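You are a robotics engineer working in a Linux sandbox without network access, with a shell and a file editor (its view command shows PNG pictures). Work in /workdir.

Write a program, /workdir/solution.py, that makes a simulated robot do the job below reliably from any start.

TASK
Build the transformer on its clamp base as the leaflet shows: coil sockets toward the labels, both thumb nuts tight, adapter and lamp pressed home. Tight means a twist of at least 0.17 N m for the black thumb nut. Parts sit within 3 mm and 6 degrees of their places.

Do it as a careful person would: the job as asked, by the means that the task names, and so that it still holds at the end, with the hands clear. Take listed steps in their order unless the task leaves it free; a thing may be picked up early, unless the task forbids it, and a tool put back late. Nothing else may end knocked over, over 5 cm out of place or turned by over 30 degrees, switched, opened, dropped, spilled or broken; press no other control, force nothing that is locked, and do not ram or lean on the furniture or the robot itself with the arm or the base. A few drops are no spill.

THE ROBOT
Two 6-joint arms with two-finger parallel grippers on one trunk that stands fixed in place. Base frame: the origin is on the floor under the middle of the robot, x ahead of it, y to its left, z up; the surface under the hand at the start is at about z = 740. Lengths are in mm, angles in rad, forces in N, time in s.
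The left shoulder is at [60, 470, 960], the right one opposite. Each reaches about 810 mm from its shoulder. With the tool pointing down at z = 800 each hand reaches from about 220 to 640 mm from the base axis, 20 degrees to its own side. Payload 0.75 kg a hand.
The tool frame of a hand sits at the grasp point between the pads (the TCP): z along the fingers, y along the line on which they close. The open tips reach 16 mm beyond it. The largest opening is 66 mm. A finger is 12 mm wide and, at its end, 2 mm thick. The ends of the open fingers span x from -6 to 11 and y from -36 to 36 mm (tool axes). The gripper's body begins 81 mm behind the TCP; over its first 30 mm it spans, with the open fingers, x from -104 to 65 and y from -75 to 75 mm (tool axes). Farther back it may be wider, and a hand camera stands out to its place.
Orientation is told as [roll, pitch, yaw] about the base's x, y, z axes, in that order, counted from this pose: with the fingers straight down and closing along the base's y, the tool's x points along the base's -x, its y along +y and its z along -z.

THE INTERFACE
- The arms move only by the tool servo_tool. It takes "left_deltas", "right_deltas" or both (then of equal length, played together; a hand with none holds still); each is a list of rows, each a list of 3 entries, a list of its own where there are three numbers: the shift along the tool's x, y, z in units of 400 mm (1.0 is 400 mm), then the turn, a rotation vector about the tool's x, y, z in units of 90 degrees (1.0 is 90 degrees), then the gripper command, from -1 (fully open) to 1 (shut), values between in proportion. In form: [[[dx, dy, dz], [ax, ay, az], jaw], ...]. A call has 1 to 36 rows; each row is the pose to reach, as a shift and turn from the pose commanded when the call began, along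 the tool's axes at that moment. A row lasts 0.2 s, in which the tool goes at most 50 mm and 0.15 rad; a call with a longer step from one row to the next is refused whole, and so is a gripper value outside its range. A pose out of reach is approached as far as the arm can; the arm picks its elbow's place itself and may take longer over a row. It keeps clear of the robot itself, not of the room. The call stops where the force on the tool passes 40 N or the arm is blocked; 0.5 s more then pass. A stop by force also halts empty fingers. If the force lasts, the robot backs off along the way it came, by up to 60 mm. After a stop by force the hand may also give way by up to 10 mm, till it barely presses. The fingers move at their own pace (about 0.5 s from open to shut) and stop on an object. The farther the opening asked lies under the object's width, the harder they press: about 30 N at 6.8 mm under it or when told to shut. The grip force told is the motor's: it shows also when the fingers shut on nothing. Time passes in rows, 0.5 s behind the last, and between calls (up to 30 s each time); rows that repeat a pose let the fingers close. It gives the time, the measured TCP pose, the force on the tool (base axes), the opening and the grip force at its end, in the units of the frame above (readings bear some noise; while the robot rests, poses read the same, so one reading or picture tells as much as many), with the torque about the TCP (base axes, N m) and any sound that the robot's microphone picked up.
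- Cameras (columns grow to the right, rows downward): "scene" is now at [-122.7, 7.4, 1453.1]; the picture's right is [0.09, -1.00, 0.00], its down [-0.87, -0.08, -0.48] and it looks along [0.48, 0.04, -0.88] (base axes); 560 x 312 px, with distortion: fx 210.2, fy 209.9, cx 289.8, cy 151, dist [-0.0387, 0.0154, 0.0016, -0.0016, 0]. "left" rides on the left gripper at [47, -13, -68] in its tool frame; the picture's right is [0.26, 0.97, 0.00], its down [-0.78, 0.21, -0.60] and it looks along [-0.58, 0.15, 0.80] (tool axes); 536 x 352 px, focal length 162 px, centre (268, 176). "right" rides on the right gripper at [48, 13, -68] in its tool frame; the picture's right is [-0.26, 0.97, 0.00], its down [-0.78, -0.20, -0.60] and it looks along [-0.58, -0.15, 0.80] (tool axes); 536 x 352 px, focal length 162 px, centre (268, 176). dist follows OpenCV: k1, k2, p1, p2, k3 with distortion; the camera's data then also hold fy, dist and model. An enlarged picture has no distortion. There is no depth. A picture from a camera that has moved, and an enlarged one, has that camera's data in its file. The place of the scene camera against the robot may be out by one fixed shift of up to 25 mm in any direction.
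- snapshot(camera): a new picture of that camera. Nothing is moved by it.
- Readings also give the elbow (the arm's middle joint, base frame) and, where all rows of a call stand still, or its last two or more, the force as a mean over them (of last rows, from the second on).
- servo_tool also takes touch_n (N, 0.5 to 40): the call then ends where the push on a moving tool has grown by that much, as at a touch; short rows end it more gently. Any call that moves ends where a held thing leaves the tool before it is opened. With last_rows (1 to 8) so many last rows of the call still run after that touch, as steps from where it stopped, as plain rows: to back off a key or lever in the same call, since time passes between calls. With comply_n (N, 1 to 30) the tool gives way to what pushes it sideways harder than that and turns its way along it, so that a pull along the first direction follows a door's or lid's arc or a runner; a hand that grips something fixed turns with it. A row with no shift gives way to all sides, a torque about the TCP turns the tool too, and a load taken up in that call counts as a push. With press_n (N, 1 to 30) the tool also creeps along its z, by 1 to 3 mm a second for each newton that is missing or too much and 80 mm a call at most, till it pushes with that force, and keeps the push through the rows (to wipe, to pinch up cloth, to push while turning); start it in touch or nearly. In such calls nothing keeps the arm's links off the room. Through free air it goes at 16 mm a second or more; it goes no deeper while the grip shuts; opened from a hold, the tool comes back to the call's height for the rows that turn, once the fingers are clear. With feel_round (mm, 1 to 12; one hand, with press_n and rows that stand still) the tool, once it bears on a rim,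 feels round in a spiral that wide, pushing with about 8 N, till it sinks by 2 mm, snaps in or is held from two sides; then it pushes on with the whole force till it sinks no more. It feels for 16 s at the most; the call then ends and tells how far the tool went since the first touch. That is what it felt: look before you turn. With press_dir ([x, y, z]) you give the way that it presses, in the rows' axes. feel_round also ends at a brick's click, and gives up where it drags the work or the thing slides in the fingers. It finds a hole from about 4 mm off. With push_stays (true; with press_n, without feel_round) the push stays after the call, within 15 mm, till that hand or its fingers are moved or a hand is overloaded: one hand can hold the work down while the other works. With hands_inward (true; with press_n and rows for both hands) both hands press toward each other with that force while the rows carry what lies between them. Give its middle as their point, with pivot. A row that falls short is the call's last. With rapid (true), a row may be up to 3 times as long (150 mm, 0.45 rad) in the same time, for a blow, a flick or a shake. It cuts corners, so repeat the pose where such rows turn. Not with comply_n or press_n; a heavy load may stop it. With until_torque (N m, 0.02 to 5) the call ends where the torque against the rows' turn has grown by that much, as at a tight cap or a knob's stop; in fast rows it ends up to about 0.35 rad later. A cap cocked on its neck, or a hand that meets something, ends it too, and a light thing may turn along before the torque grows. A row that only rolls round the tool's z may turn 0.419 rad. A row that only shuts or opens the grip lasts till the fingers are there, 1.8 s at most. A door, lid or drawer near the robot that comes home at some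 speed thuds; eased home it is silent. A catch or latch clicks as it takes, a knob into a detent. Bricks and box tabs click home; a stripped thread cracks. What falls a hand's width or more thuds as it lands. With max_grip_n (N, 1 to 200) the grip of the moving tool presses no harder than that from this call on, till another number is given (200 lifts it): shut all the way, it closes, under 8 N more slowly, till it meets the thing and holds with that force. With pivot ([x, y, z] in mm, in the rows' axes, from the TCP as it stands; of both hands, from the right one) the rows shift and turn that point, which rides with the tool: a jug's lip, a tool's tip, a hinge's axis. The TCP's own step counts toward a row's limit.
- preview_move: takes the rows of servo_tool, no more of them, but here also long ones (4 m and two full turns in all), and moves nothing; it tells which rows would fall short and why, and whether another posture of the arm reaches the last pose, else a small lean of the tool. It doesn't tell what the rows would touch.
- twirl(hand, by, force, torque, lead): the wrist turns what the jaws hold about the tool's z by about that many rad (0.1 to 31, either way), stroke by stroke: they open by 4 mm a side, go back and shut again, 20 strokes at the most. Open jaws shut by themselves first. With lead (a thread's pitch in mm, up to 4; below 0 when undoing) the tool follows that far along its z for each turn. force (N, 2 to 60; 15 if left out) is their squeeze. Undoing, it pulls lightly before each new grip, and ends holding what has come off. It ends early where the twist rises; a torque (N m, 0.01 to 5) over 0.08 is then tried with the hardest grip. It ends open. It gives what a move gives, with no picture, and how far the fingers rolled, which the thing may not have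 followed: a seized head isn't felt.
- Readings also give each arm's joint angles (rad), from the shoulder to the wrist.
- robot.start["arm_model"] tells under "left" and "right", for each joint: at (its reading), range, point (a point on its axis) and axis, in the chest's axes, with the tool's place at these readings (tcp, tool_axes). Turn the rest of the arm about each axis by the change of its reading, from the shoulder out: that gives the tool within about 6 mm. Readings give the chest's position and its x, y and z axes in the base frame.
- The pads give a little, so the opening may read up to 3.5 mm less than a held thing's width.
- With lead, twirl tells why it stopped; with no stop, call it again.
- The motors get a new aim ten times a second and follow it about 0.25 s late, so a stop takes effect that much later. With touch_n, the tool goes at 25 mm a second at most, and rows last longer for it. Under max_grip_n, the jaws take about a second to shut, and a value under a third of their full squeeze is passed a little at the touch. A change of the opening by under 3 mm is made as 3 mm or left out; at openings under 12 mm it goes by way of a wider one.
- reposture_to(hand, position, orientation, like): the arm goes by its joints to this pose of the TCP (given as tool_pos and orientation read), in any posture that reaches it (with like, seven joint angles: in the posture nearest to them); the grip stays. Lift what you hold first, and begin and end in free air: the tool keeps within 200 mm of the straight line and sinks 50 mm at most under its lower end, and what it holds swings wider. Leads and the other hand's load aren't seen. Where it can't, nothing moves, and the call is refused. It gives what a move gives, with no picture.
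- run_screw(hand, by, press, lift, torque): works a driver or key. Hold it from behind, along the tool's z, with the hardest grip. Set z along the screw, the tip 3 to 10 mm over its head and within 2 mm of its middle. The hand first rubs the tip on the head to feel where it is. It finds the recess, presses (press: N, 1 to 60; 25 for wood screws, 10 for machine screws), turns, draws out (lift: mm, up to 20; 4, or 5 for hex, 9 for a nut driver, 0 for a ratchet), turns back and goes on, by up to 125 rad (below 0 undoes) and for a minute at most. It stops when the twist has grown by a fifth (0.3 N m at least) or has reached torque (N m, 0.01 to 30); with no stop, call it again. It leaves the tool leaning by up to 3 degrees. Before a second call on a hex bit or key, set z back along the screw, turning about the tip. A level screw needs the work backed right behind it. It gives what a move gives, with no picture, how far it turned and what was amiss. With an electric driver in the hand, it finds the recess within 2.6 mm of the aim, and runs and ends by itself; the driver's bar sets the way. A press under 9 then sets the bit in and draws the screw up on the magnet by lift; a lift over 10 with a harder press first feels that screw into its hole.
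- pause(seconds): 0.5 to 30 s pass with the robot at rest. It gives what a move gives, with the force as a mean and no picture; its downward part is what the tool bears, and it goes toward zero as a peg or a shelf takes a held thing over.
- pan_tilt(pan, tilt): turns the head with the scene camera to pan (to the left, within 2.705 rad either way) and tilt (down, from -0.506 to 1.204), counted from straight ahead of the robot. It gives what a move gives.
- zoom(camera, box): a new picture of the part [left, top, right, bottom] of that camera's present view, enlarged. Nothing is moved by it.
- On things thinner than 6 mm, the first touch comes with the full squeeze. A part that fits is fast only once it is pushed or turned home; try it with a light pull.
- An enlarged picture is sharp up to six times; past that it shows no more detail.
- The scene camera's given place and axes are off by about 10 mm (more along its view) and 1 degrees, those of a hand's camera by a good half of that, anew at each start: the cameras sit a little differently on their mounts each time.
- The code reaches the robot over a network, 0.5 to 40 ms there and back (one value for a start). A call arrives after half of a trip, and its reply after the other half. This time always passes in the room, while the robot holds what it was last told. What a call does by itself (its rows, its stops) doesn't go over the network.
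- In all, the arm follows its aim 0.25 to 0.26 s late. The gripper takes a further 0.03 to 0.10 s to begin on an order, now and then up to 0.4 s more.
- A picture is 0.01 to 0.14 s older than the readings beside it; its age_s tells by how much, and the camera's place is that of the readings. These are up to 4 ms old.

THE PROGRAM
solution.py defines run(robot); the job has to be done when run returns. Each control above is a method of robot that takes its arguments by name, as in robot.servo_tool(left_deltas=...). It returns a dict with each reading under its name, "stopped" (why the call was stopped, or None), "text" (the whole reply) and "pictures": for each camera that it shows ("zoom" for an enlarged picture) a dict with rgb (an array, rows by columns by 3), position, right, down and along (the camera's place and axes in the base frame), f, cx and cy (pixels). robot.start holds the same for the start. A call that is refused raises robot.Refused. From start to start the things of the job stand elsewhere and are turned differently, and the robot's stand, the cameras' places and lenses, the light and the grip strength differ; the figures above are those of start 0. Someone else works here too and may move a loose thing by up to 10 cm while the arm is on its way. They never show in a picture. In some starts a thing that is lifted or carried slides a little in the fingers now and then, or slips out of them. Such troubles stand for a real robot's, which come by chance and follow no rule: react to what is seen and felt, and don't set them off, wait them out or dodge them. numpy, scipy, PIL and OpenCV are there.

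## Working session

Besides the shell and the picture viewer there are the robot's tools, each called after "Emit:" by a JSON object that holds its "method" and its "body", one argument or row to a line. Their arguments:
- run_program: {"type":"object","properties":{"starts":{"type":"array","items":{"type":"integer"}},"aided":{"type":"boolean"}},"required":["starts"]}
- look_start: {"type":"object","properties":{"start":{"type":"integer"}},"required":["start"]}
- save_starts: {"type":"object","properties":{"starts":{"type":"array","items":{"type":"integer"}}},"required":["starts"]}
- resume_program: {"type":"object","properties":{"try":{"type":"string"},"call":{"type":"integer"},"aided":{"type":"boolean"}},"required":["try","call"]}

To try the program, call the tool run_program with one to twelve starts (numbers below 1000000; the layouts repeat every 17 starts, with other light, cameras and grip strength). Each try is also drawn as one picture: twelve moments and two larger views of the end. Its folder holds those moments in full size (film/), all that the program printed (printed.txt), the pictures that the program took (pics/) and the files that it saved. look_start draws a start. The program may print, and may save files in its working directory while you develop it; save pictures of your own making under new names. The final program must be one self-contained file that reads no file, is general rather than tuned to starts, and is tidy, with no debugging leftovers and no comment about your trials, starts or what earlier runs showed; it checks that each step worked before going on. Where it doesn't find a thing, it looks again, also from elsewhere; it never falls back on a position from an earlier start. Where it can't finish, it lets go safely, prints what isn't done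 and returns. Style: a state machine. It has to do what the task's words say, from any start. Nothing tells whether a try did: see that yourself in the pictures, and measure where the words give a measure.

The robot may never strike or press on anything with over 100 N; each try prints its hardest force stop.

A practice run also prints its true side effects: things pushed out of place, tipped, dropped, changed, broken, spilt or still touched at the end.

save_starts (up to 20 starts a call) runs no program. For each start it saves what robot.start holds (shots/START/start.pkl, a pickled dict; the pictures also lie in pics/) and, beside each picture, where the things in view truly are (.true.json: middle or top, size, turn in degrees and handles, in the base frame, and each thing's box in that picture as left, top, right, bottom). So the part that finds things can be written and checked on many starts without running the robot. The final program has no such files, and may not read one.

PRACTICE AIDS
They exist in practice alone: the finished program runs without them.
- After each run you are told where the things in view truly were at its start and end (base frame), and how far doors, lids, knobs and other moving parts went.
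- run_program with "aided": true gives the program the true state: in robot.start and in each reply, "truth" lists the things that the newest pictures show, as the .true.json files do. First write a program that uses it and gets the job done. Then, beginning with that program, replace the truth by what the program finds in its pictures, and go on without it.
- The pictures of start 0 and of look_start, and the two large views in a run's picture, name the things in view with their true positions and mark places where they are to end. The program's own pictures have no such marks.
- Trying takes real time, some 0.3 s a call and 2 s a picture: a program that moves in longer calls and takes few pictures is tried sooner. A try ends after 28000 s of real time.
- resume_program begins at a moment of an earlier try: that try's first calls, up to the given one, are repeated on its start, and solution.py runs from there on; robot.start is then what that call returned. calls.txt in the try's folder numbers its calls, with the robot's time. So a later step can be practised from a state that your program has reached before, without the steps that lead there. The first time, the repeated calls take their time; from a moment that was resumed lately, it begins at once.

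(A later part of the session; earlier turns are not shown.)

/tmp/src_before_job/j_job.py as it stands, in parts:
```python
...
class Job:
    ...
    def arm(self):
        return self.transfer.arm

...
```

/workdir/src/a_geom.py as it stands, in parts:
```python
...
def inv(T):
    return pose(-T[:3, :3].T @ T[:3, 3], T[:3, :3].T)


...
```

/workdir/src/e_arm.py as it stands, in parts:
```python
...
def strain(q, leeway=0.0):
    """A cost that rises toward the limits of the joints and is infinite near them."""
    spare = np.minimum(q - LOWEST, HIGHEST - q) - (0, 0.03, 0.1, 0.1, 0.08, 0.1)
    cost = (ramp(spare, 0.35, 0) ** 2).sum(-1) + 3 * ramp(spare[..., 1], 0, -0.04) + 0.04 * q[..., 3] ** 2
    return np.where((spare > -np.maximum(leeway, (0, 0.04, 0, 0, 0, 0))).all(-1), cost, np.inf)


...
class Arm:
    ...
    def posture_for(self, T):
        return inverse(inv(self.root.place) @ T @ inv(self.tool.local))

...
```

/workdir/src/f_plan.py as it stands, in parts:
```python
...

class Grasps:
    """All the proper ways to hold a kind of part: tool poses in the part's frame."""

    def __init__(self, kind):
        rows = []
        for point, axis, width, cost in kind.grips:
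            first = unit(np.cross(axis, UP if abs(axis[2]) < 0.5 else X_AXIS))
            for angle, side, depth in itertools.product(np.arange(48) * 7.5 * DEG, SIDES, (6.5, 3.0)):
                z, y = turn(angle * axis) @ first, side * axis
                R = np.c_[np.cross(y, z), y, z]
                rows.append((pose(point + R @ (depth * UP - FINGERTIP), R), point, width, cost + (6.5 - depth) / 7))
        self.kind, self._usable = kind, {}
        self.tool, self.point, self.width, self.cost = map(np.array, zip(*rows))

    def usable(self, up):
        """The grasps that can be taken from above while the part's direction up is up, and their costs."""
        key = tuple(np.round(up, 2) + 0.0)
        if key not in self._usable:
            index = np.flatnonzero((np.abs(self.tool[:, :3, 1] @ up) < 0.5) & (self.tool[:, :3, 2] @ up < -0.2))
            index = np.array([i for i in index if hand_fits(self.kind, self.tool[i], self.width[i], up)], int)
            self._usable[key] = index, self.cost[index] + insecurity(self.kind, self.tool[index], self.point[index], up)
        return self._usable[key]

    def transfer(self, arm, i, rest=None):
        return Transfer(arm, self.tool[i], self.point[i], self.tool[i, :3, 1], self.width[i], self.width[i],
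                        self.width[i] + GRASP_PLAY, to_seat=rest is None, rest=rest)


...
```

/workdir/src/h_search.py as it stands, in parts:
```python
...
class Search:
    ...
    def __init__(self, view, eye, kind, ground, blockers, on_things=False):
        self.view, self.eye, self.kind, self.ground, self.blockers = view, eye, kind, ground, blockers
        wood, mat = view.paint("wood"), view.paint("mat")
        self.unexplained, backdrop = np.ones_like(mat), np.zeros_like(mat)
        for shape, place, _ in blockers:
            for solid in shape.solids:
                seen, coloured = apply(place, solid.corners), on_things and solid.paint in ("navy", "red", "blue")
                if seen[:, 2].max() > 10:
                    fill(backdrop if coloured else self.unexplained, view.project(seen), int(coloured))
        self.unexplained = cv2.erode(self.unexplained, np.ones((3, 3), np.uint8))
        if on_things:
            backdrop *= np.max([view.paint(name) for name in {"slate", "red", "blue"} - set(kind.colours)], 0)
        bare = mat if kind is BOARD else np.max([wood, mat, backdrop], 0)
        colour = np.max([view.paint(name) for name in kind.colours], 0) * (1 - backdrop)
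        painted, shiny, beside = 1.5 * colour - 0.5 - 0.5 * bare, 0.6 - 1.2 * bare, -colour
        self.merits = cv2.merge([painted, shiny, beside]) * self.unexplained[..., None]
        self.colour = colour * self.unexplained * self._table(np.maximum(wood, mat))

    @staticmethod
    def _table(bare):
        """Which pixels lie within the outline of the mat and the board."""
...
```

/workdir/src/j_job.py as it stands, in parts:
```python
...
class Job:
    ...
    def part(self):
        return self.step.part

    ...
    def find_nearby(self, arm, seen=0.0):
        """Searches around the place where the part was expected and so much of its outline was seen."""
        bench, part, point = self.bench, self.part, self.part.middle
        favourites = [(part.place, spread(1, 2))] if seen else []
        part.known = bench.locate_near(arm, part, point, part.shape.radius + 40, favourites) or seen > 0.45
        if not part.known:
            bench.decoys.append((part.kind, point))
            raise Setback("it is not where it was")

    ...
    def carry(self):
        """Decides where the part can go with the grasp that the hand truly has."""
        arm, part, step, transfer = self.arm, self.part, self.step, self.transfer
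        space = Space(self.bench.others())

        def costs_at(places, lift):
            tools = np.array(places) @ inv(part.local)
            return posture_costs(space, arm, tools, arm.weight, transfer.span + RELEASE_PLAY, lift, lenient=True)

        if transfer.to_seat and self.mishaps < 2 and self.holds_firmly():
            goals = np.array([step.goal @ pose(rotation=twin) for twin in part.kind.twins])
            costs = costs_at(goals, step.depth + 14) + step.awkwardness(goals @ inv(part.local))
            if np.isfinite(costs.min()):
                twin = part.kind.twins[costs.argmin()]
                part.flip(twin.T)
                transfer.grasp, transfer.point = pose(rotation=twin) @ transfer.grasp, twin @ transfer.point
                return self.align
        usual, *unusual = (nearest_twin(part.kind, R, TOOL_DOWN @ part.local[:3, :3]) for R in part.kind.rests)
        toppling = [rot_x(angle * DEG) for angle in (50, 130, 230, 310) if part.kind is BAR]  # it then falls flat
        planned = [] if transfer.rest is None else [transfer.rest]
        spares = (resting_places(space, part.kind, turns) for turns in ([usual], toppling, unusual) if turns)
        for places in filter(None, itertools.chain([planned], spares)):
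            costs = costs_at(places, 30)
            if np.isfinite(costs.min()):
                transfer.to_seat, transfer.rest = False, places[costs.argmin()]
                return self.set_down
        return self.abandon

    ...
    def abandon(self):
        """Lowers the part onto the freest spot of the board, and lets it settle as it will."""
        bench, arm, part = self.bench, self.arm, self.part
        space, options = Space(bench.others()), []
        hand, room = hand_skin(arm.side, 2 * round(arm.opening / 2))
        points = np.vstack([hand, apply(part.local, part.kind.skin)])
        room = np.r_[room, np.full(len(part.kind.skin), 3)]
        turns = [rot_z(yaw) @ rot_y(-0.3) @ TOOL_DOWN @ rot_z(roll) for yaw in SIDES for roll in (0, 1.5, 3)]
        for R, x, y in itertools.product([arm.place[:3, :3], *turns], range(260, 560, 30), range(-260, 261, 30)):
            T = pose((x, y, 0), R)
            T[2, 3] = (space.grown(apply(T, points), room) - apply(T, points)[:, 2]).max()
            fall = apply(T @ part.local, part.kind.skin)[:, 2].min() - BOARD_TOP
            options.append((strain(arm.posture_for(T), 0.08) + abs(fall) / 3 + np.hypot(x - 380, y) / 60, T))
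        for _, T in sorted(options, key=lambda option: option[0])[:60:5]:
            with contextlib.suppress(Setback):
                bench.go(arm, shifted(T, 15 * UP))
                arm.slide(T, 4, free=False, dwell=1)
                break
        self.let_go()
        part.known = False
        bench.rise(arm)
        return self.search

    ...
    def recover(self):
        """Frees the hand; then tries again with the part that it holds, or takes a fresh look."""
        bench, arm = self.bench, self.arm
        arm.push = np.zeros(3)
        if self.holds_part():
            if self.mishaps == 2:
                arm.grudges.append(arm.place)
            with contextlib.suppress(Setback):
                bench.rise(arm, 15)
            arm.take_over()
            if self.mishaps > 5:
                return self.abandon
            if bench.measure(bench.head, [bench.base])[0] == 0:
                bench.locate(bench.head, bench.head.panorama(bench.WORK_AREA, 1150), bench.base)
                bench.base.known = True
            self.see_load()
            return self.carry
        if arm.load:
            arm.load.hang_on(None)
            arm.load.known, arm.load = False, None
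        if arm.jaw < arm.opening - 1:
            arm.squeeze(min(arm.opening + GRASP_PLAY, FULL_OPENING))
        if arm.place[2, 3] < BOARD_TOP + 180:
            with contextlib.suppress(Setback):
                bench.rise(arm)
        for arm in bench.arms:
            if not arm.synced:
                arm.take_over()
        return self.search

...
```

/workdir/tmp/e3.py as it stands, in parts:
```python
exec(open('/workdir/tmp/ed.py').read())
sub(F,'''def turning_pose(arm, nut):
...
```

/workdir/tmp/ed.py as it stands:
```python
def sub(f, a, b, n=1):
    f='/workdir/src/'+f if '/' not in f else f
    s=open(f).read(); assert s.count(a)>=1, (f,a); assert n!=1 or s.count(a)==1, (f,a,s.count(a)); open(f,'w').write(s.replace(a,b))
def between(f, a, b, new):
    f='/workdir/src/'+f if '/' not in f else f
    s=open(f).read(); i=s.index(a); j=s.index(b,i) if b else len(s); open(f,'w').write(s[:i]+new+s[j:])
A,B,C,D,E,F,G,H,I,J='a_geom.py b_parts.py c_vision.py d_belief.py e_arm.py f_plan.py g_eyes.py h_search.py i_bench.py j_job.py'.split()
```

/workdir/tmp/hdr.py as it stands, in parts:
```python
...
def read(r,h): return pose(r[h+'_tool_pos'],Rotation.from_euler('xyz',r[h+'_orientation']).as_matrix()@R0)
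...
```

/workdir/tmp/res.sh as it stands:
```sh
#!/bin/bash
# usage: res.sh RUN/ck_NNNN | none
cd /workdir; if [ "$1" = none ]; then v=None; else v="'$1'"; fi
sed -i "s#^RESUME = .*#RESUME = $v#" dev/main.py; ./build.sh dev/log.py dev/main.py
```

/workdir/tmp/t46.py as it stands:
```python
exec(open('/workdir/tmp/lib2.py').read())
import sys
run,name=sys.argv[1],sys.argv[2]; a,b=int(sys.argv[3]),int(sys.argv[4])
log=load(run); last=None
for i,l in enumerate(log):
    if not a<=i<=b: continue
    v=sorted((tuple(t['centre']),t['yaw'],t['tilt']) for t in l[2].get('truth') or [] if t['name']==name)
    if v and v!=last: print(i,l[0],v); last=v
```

```bash
cd /workdir && grep -v "  fit " runs/056_start117/trace.txt | sed -n '1,75p' | cut -c1-150; grep -h "settled" runs/056*/trace.txt | cut -c1-60 | tr '\n' ' '
```

```text
[0 0s] == start (0)
[2 2s] == search (1)
[15 9s]    locate scene board False 1.3 [431.7  55.7 749.    0.    0.   90. ] 0.77
[15 9s]    locate scene leaflet False 1.14 [840.9 148.3 740.    0.    0.   80. ] 0.75
[15 9s]    locate scene base False 1.44 [442.9  71.8 749.   -0.   -0.  -90. ] 0.73
[15 9s]    locate scene red coil False 1.55 [367.8 -94.9 771.    0.    0.  -80. ] 0.73
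[15 9s]    locate scene blue coil False 1.25 [ 416.1 -182.3  771.    -0.    -0.  -100. ] 0.64
[15 9s]    locate scene bar False 1.52 [514.5 259.5 764.   -0.   -0.  -90. ] 0.77
[15 9s]    locate scene core False 1.47 [612.  302.5 750.   69.3  69.3  69.3] 0.74
[15 9s]    locate scene yoke False 1.59 [387.9 279.9 759.    0.    0.  110. ] 0.76
[15 9s]    locate scene lamp False 1.35 [ 594.  -174.6  748.5   90.     0.     0. ] 0.73
[15 9s]    locate scene adapter False 1.32 [ 422.4 -256.   753.8  105.5  -20.1  -28.8] 0.62
[15 9s]    locate scene thumb nut False 1.58 [ 324.2 -266.6  747.5    0.     0.    20. ] 0.78
[15 9s]    locate scene thumb nut False 1.54 [296.8 152.4 747.5   0.    0.   10. ] 0.77
[40 63s] == check (164)
[40 63s] == choose (164)
[40 63s] core left at [621.2 306.7 750.   70.5  67.3  67.3] grasp [ 35.   11.7   0.8  60.5  60.5 -74.5] rest False
[40 63s] == approach (182)
[49 76s]    locate left core False 1.53 [620.5 308.2 750.   70.4  67.2  67.2] 0.64
[49 76s] == grasp (199)
[53 82s]   off [ -4.3  -2.5 -18.9   0.1  -0.    0.2]
[55 83s]   off [ -3.5   0.4 -15.8   0.1   0.1  -0.1]
[57 85s]   off [ 0.4  0.4  0.   0.2  0.1 -0. ]
[58 86s]   width 19.8 20.0 30.6
[60 88s]   in hand [0.4 0.3 0.4 0.1 0.3 0.4]
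[60 88s] == carry (214)
[60 88s] == set_down (215)
[69 109s] == choose (246)
[69 109s] == search (246)
[80 118s]    locate scene core False 1.13 [238.9 271.1 750.   73.7  61.9  61.9] 0.46
[80 118s] == check (270)
[80 118s] == choose (270)
[80 118s] core left at [239.3 272.1 750.   73.4  62.5  62.5] grasp [ 35.    7.    7.7  90.7  90.7 -52.4] rest False
[80 118s] == approach (270)
[87 126s]    locate left core False 0.5 [240.4 271.5 750.   73.4  62.4  62.4] 0.46
[87 126s]    locate left core True 0.5 [240.4 271.5 750.   73.4  62.4  62.4] 0.46
[87 126s] SETBACK core it is not where it was
[87 126s] == recover (286)
[88 130s] == search (290)
[98 134s]    locate scene core False 0.79 [199.9 255.5 775.    0.    0.   90. ] 0.12
[98 134s] == check (306)
[98 134s] == choose (306)
[98 134s] core left at [198.2 257.5 775.   -0.   -0.   89.2] grasp [ -35.    -7.7   29.  -110.4 -110.4  -29.6] rest False
[98 134s] == approach (306)
[107 144s]    locate left core False 0.5 [189.9 229.3 789.2  81.7  70.3 -72.7] 0.17
[107 144s]    locate left core True 0.5 [189.9 229.3 789.2  81.7  70.3 -72.7] 0.17
[107 144s] SETBACK core it is not where it was
[107 144s] == recover (323)
[108 150s] == search (328)
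[118 153s]    locate scene core False 0.88 [219.8 268.8 758.4  80.3  79.8  61.3] 0.31
[118 153s] == check (340)
[118 153s] == choose (340)
[118 153s] core left at [214.7 271.6 758.7  82.   81.   60.3] grasp [-35.    7.9   6.7  85.5  85.5 -57.1] rest False
[118 153s] == approach (340)
[127 162s]    locate left core False 0.42 [227.  236.7 843.   84.6  94.1  62.2] 0.11
[127 162s]    locate left core True 0.42 [227.  236.7 843.   84.6  94.1  62.2] 0.11
[127 162s] SETBACK core it is not where it was
[127 162s] == recover (354)
[128 168s] == search (358)
[138 171s]    locate scene core False 0.59 [204.8 318.4 775.    0.    0.  120. ] 0.07
[138 171s]    locate scene core True 0.59 [204.8 318.4 775.    0.    0.  120. ] 0.07
[148 183s]    locate left core False 0 False None
[148 183s]    locate left core True 0 False None
[158 191s]    locate left core False 0 False None
[158 191s]    locate left core True 0 False None
[168 197s]    locate left core False 0.71 [219.  333.9 792.4 -79.7  81.   61.8] 0.27
[168 197s] == check (420)
[168 197s] == choose (420)
[168 197s] core left at [225.  335.6 793.7 -75.1  94.7  74.9] grasp [-10.    0.  -12.5   0.  120.    0. ] rest [320.   0. 784.   0.   0. -80.]
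[168 197s] == approach (422)
[178 210s]    locate left core False 0.63 [197.  327.4 785.  -76.6  64.3  76.6] 0.18
[178 210s] == choose (444)
[178 210s] == inspect (444)
[186 221s]    locate left core False 0.69 [156.9 363.1 895.4 -80.5  71.1  58.1] 0.12
[186 221s] == choose (463)
[966 1093s]   settled [-11.0, 9.0, 5.5] [800 927s]   settled [6.2, -6.2, 12.3] [909 1001s]   settled [-5.7, 5.1, 4.9] [818 944s]   settled [4.1, -2.4, 9.9] [802 888s]   settled [-6.2, -4.6, 7.7] [772 917s]   settled [7.0, -6.7, 13.3] [895 1028s]   settled [6.9, -7.5, 11.1] [790 883s]   settled [-7.7, 9.2, 5.7] [895 968s]   settled [10.1, -9.3, 13.7] [837 925s]   settled [-12.6, -14.5, 3.7] [751 853s]   settled [1.2, -0.2, 12.6] 
```

```bash
cd /workdir && sed -n '/\[60 88s\] == set_down/,/\[87 126s\] SETBACK/p' runs/056_start117/trace.txt | grep -v "fit s" | cut -c1-130; python tmp/t46.py 056_start117 "horseshoe core" 58 72 | cut -c1-200; ls runs/056_start117/fits | grep -E "^00(6|8).*jpg" | tr '\n' ' '
```

```text
[60 88s] == set_down (215)
[63 103s]    fit l core JUMP n190 s0.65 v0.72 m70 [-5.3 -1.5 -0.1  0.4  0.6 -3.7]
[64 103s]    fit l board hid n0 s0.00 v0.02 m0 [0. 0. 0. 0. 0. 0.]
[64 103s]    fit l base hid n0 s0.00 v0.00 m0 [0. 0. 0. 0. 0. 0.]
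[69 109s]    fit l core NO n17 s0.06 v0.37 m9 [-0.4  5.7  2.6 -0.9  0.1  3.3]
[69 109s] == choose (246)
[69 109s] == search (246)
[80 118s]    locate scene core False 1.13 [238.9 271.1 750.   73.7  61.9  61.9] 0.46
[80 118s] == check (270)
[80 118s] == choose (270)
[80 118s] core left at [239.3 272.1 750.   73.4  62.5  62.5] grasp [ 35.    7.    7.7  90.7  90.7 -52.4] rest False
[80 118s] == approach (270)
[83 126s]    fit l core ok n163 s0.45 v0.66 m1 [ 1.3 -0.7  1.  -0.  -0.  -0.1]
[87 126s]    locate left core False 0.5 [240.4 271.5 750.   73.4  62.4  62.4] 0.46
[87 126s]    locate left core True 0.5 [240.4 271.5 750.   73.4  62.4  62.4] 0.46
[87 126s] SETBACK core it is not where it was
58 servo_tool [((620.0, 308.0, 750.0), 87.0, 90)]
59 servo_tool [((622.0, 308.0, 787.0), 87.0, 94)]
61 servo_tool [((378.0, 293.0, 973.0), 87.0, 146)]
62 servo_tool [((342.0, 120.0, 811.0), -41.0, 89)]
65 servo_tool [((348.0, 122.0, 796.0), -82.0, 90)]
66 servo_tool [((348.0, 123.0, 794.0), 61.0, 90)]
67 servo_tool [((349.0, 123.0, 794.0), -84.0, 90)]
68 servo_tool [((366.0, 101.0, 802.0), -44.0, 76)]
70 servo_tool [((240.0, 272.0, 750.0), 81.0, 90)]
0060_left.jpg 0063_left.jpg 0064_left.jpg 0069_left.jpg 0080_scene.jpg 0083_left.jpg 
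```

```bash
cd /workdir && rm -f tmp/a.png && python tools.py tmp/a.png 2 0.7 runs/056_start117/fits/0063_left.jpg runs/056_start117/fits/0064_left.jpg runs/056_start117/fits/0069_left.jpg runs/056_start117/fits/0083_left.jpg
```

```text
(no output)
```

View /workdir/tmp/a.png

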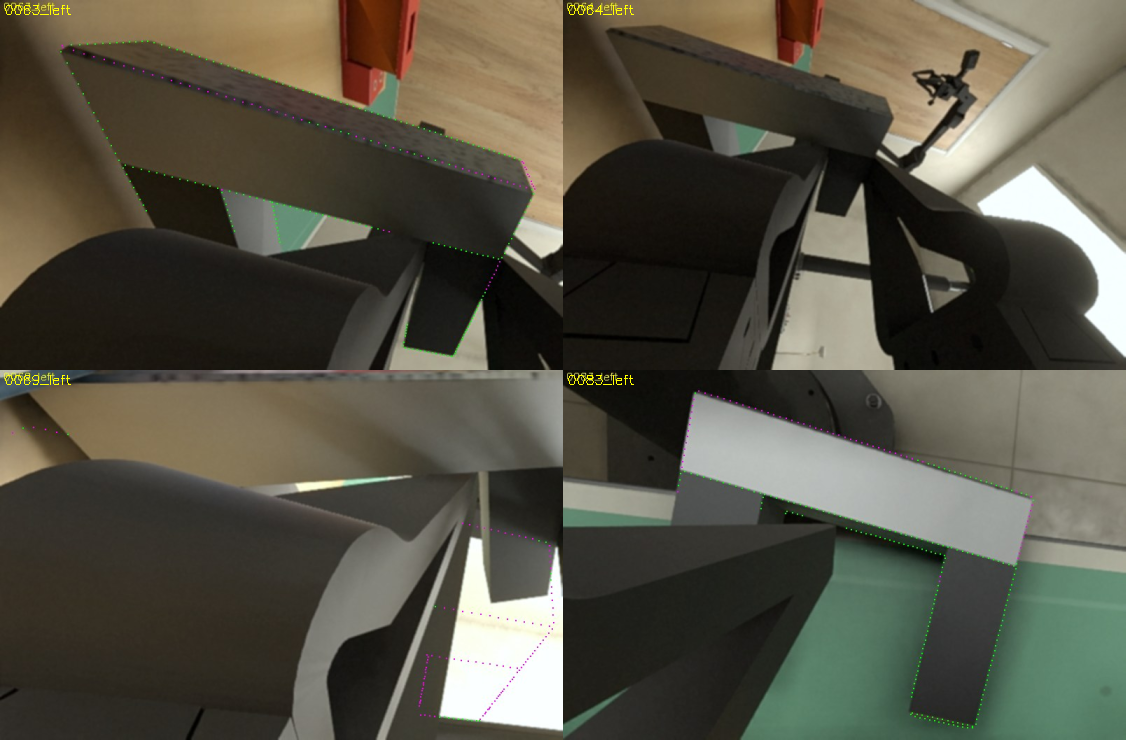

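```bash
cd /workdir && cat > tmp/e4.py <<'E'
exec(open('/workdir/tmp/ed.py').read())
sub(F,'''class Grasps:
''','''def clumsiness(T):
    """A cost for tool poses at which to let go; infinite if one finger would be left under the part."""
    slant = np.abs(T[..., 2, 1])
    return np.where(slant < 0.8, 0.7 * (1 + T[..., 2, 2]) + 4 * slant ** 2, np.inf)


class Grasps:
''')
sub(J,'''            costs = costs_at(places, 30)
''','''            costs = costs_at(places, 30) + clumsiness(np.array(places) @ inv(part.local))
''')
sub(J,'''            options.append((strain(arm.posture_for(T), 0.08) + abs(fall) / 3 + np.hypot(x - 380, y) / 60, T))
''','''            cost = strain(arm.posture_for(T), 0.08) + clumsiness(T) + abs(fall) / 3 + np.hypot(x - 380, y) / 60
            options.append((cost, T))
''')
sub(J,"favourites) or seen > 0.45","favourites) or seen > 0.38")
sub(J,'''        if arm.jaw < arm.opening - 1:
''','''        if self.mishaps > 3 and not self.step.built:
            self.part.known = False
        if arm.jaw < arm.opening - 1:
''')
sub(H,'''        self.merits = cv2.merge([painted, shiny, beside]) * self.unexplained[..., None]
        self.colour = colour * self.unexplained * self._table(np.maximum(wood, mat))
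''','''        on_table = self.unexplained * self._table(np.maximum(wood, mat))
        self.merits = cv2.merge([painted, shiny, beside]) * (on_table if kind.grips else self.unexplained)[..., None]
        self.colour = colour * on_table
''')
E
python tmp/e4.py; tmp/res.sh none; cat tmp/cases.py | head -50; ls cases | head -5; ls cases | wc -l; cat tmp/cs.py; cat tmp/t44.py
```

```text
2829 solution.py
exec(open('/workdir/tmp/lib2.py').read())
import zlib
def shape_of(n): return globals()[n].shape if isinstance(n,str) and isinstance(globals()[n],Kind) else globals()[n] if isinstance(n,str) else fingers(round(n))
def case(f):
    c=pickle.load(open(f,'rb')); v=View.__new__(View); v.f,v.centre,v.told,v._paints=c['f'],c['centre'],c['told'],{}
    v.rgb=cv2.imdecode(c['img'],1).astype(np.float32)/0.75; v.size=np.array(v.rgb.shape[1::-1])
    g=Ground.__new__(Ground); g.heights=np.frombuffer(zlib.decompress(c['heights']),np.float32).reshape(Ground.SIZE)
    c['view'],c['ground']=v,g; c['blockers']=[(shape_of(n),T,m) for n,T,m in c['blockers']]; c['riders']=[(shape_of(n),T) for n,T in c['riders']]
    return c
def solve(c,on=False):
    s=Search(c['view'],c['eye'],globals()[c['kind']],c['ground'],c['blockers'],on); return s,s.best(c['doubt'],c['fav'],c['decoys'],c['riders'])
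def one(f):
    c=case(f); t0=time.time(); k=globals()[c['kind']]; s,(r,T,cov,fit)=solve(c); v=c['view']
    inview=[t for t in c['truth'] if v.holds(v.project(apply(inv(c['eye']),np.array(t[0],float))),5)]
    T=fit and c['eye']@fit.T; t=min(c['truth'],key=lambda t:norm(apply(T,k.shape.middle)-t[0])) if fit and c['truth'] else None
    err=norm(apply(T,k.shape.middle)-t[0]) if t else -1
    ax=2 if k is not YOKE else 0
    tilt=np.degrees(np.arccos(np.clip(T[2,2],-1,1))) if fit else -1
    return dict(name=os.path.basename(f)[:-4],r=r,old=c['rating'],sup=fit.support if fit else 0,err=err,tilt=tilt,ttilt=t[2] if t else -1,inview=len(inview),head=v.f==1150,t=time.time()-t0,T=T)
def show(x): return '%-32s %s r%.2f (was %.2f) s%.2f err %3.0f tilt %3.0f/%3.0f view%d %.1fs'%(x['name'],'H' if x['head'] else 'h',x['r'],x['old'],x['sup'],x['err'],x['tilt'],x['ttilt'],x['inview'],x['t'])
if __name__=='__main__':
    from multiprocessing import Pool
    cv2.setNumThreads(1); fs=sorted(f for p in sys.argv[2:] or [''] for f in glob.glob(f'/workdir/cases/*{p}*'))
    with Pool(2) as p: res=p.map(one,fs,1)
    pickle.dump(res,open(f'/workdir/tmp/res_{sys.argv[1]}.pkl','wb'))
    good=lambda x:x['r']>0.62 and 0<=x['err']<(45 if x['head'] else 15) and x['sup']>0.45
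    print(len(res),'cases; good',sum(map(good,res)),'missed',sum(x['r']<=0.62 and x['inview']>0 for x in res),'doubtful',sum(x['r']>0.62 and not good(x) for x in res),'time',sum(x['t'] for x in res))
    if os.environ.get('V'):
        for x in res:
            if not good(x) and (x['inview'] or x['r']>0.62) or os.environ['V']=='2': print(show(x))
035_34_0047_CORE.pkl
035_34_0269_NUT.pkl
035_34_0610_ADAPTER.pkl
035_34_0685_LAMP.pkl
035_36_0307_NUT.pkl
349
import sys,pickle
good=lambda x:x['r']>0.62 and 0<=x['err']<(45 if x['head'] else 15) and x['sup']>0.45
def show(x): return '%-28s %s r%.2f s%.2f e%.0f tilt %.0f/%.0f v%d'%(x['name'].replace('start',''),'H' if x['head'] else 'h',x['r'],x['sup'],x['err'],x['tilt'],x['ttilt'],x['inview'])
a=pickle.load(open(f'/workdir/tmp/res_{sys.argv[1]}.pkl','rb'))
if len(sys.argv)==2:
    for x in a:
        if not good(x) and (x['inview'] or x['r']>0.62): print(show(x))
else:
    b={x['name']:x for x in pickle.load(open(f'/workdir/tmp/res_{sys.argv[2]}.pkl','rb'))}
    for x in a:
        y=b.get(x['name'])
        if y and (good(x)!=good(y) or (x['r']>0.62)!=(y['r']>0.62) or abs(x['tilt']-y['tilt'])%180>6 and x['r']>0.62 and abs(x['tilt']+y['tilt']-180)>6): print(show(x),' <- ',show(y)[28:])
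__name__='x'
exec(open('/workdir/tmp/treplay.py').read())
def say(*a): print(*a)
def resume(run,call):
    job=ck(run,call); rb=Replay(run); rb.i=call; b=job.bench
    for o in [b,b.head,*b.arms,*b.eyes.values()]: o.robot=rb
    return job
if len(sys.argv)>1:
  for a in sys.argv[1:]:
    run,call=a.split(':'); job=resume(run,int(call)); t0=time.time()
    try: print(job.search())
    except (StopIteration,Setback) as e: print(e)
    print(job.part.name,job.part.known,pq(job.part.place),round(time.time()-t0))
```

```bash
cd /workdir && ls && cat final.sh && wc -l src/* && cat tmp/e4.py
```

```text
__pycache__
build.sh
cases
dev
exp
final.sh
keep
pics
runs
shots
solution.py
src
start0
tmp
tools.py
#!/bin/bash
cd /workdir && cat src/*.py | grep -v '#dev$' > solution.py && python -m py_compile solution.py && wc -l solution.py && grep -n 'say(\|say_fit\|truth' solution.py
   221 src/a_geom.py
   193 src/b_parts.py
   221 src/c_vision.py
   122 src/d_belief.py
   364 src/e_arm.py
   429 src/f_plan.py
    64 src/g_eyes.py
   199 src/h_search.py
   246 src/i_bench.py
   672 src/j_job.py
  2731 total
exec(open('/workdir/tmp/ed.py').read())
sub(F,'''class Grasps:
''','''def clumsiness(T):
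    """A cost for tool poses at which to let go; infinite if one finger would be left under the part."""
    slant = np.abs(T[..., 2, 1])
    return np.where(slant < 0.8, 0.7 * (1 + T[..., 2, 2]) + 4 * slant ** 2, np.inf)


class Grasps:
''')
sub(J,'''            costs = costs_at(places, 30)
''','''            costs = costs_at(places, 30) + clumsiness(np.array(places) @ inv(part.local))
''')
sub(J,'''            options.append((strain(arm.posture_for(T), 0.08) + abs(fall) / 3 + np.hypot(x - 380, y) / 60, T))
''','''            cost = strain(arm.posture_for(T), 0.08) + clumsiness(T) + abs(fall) / 3 + np.hypot(x - 380, y) / 60
            options.append((cost, T))
''')
sub(J,"favourites) or seen > 0.45","favourites) or seen > 0.38")
sub(J,'''        if arm.jaw < arm.opening - 1:
''','''        if self.mishaps > 3 and not self.step.built:
            self.part.known = False
        if arm.jaw < arm.opening - 1:
''')
sub(H,'''        self.merits = cv2.merge([painted, shiny, beside]) * self.unexplained[..., None]
        self.colour = colour * self.unexplained * self._table(np.maximum(wood, mat))
''','''        on_table = self.unexplained * self._table(np.maximum(wood, mat))
        self.merits = cv2.merge([painted, shiny, beside]) * (on_table if kind.grips else self.unexplained)[..., None]
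        self.colour = colour * on_table
''')
```

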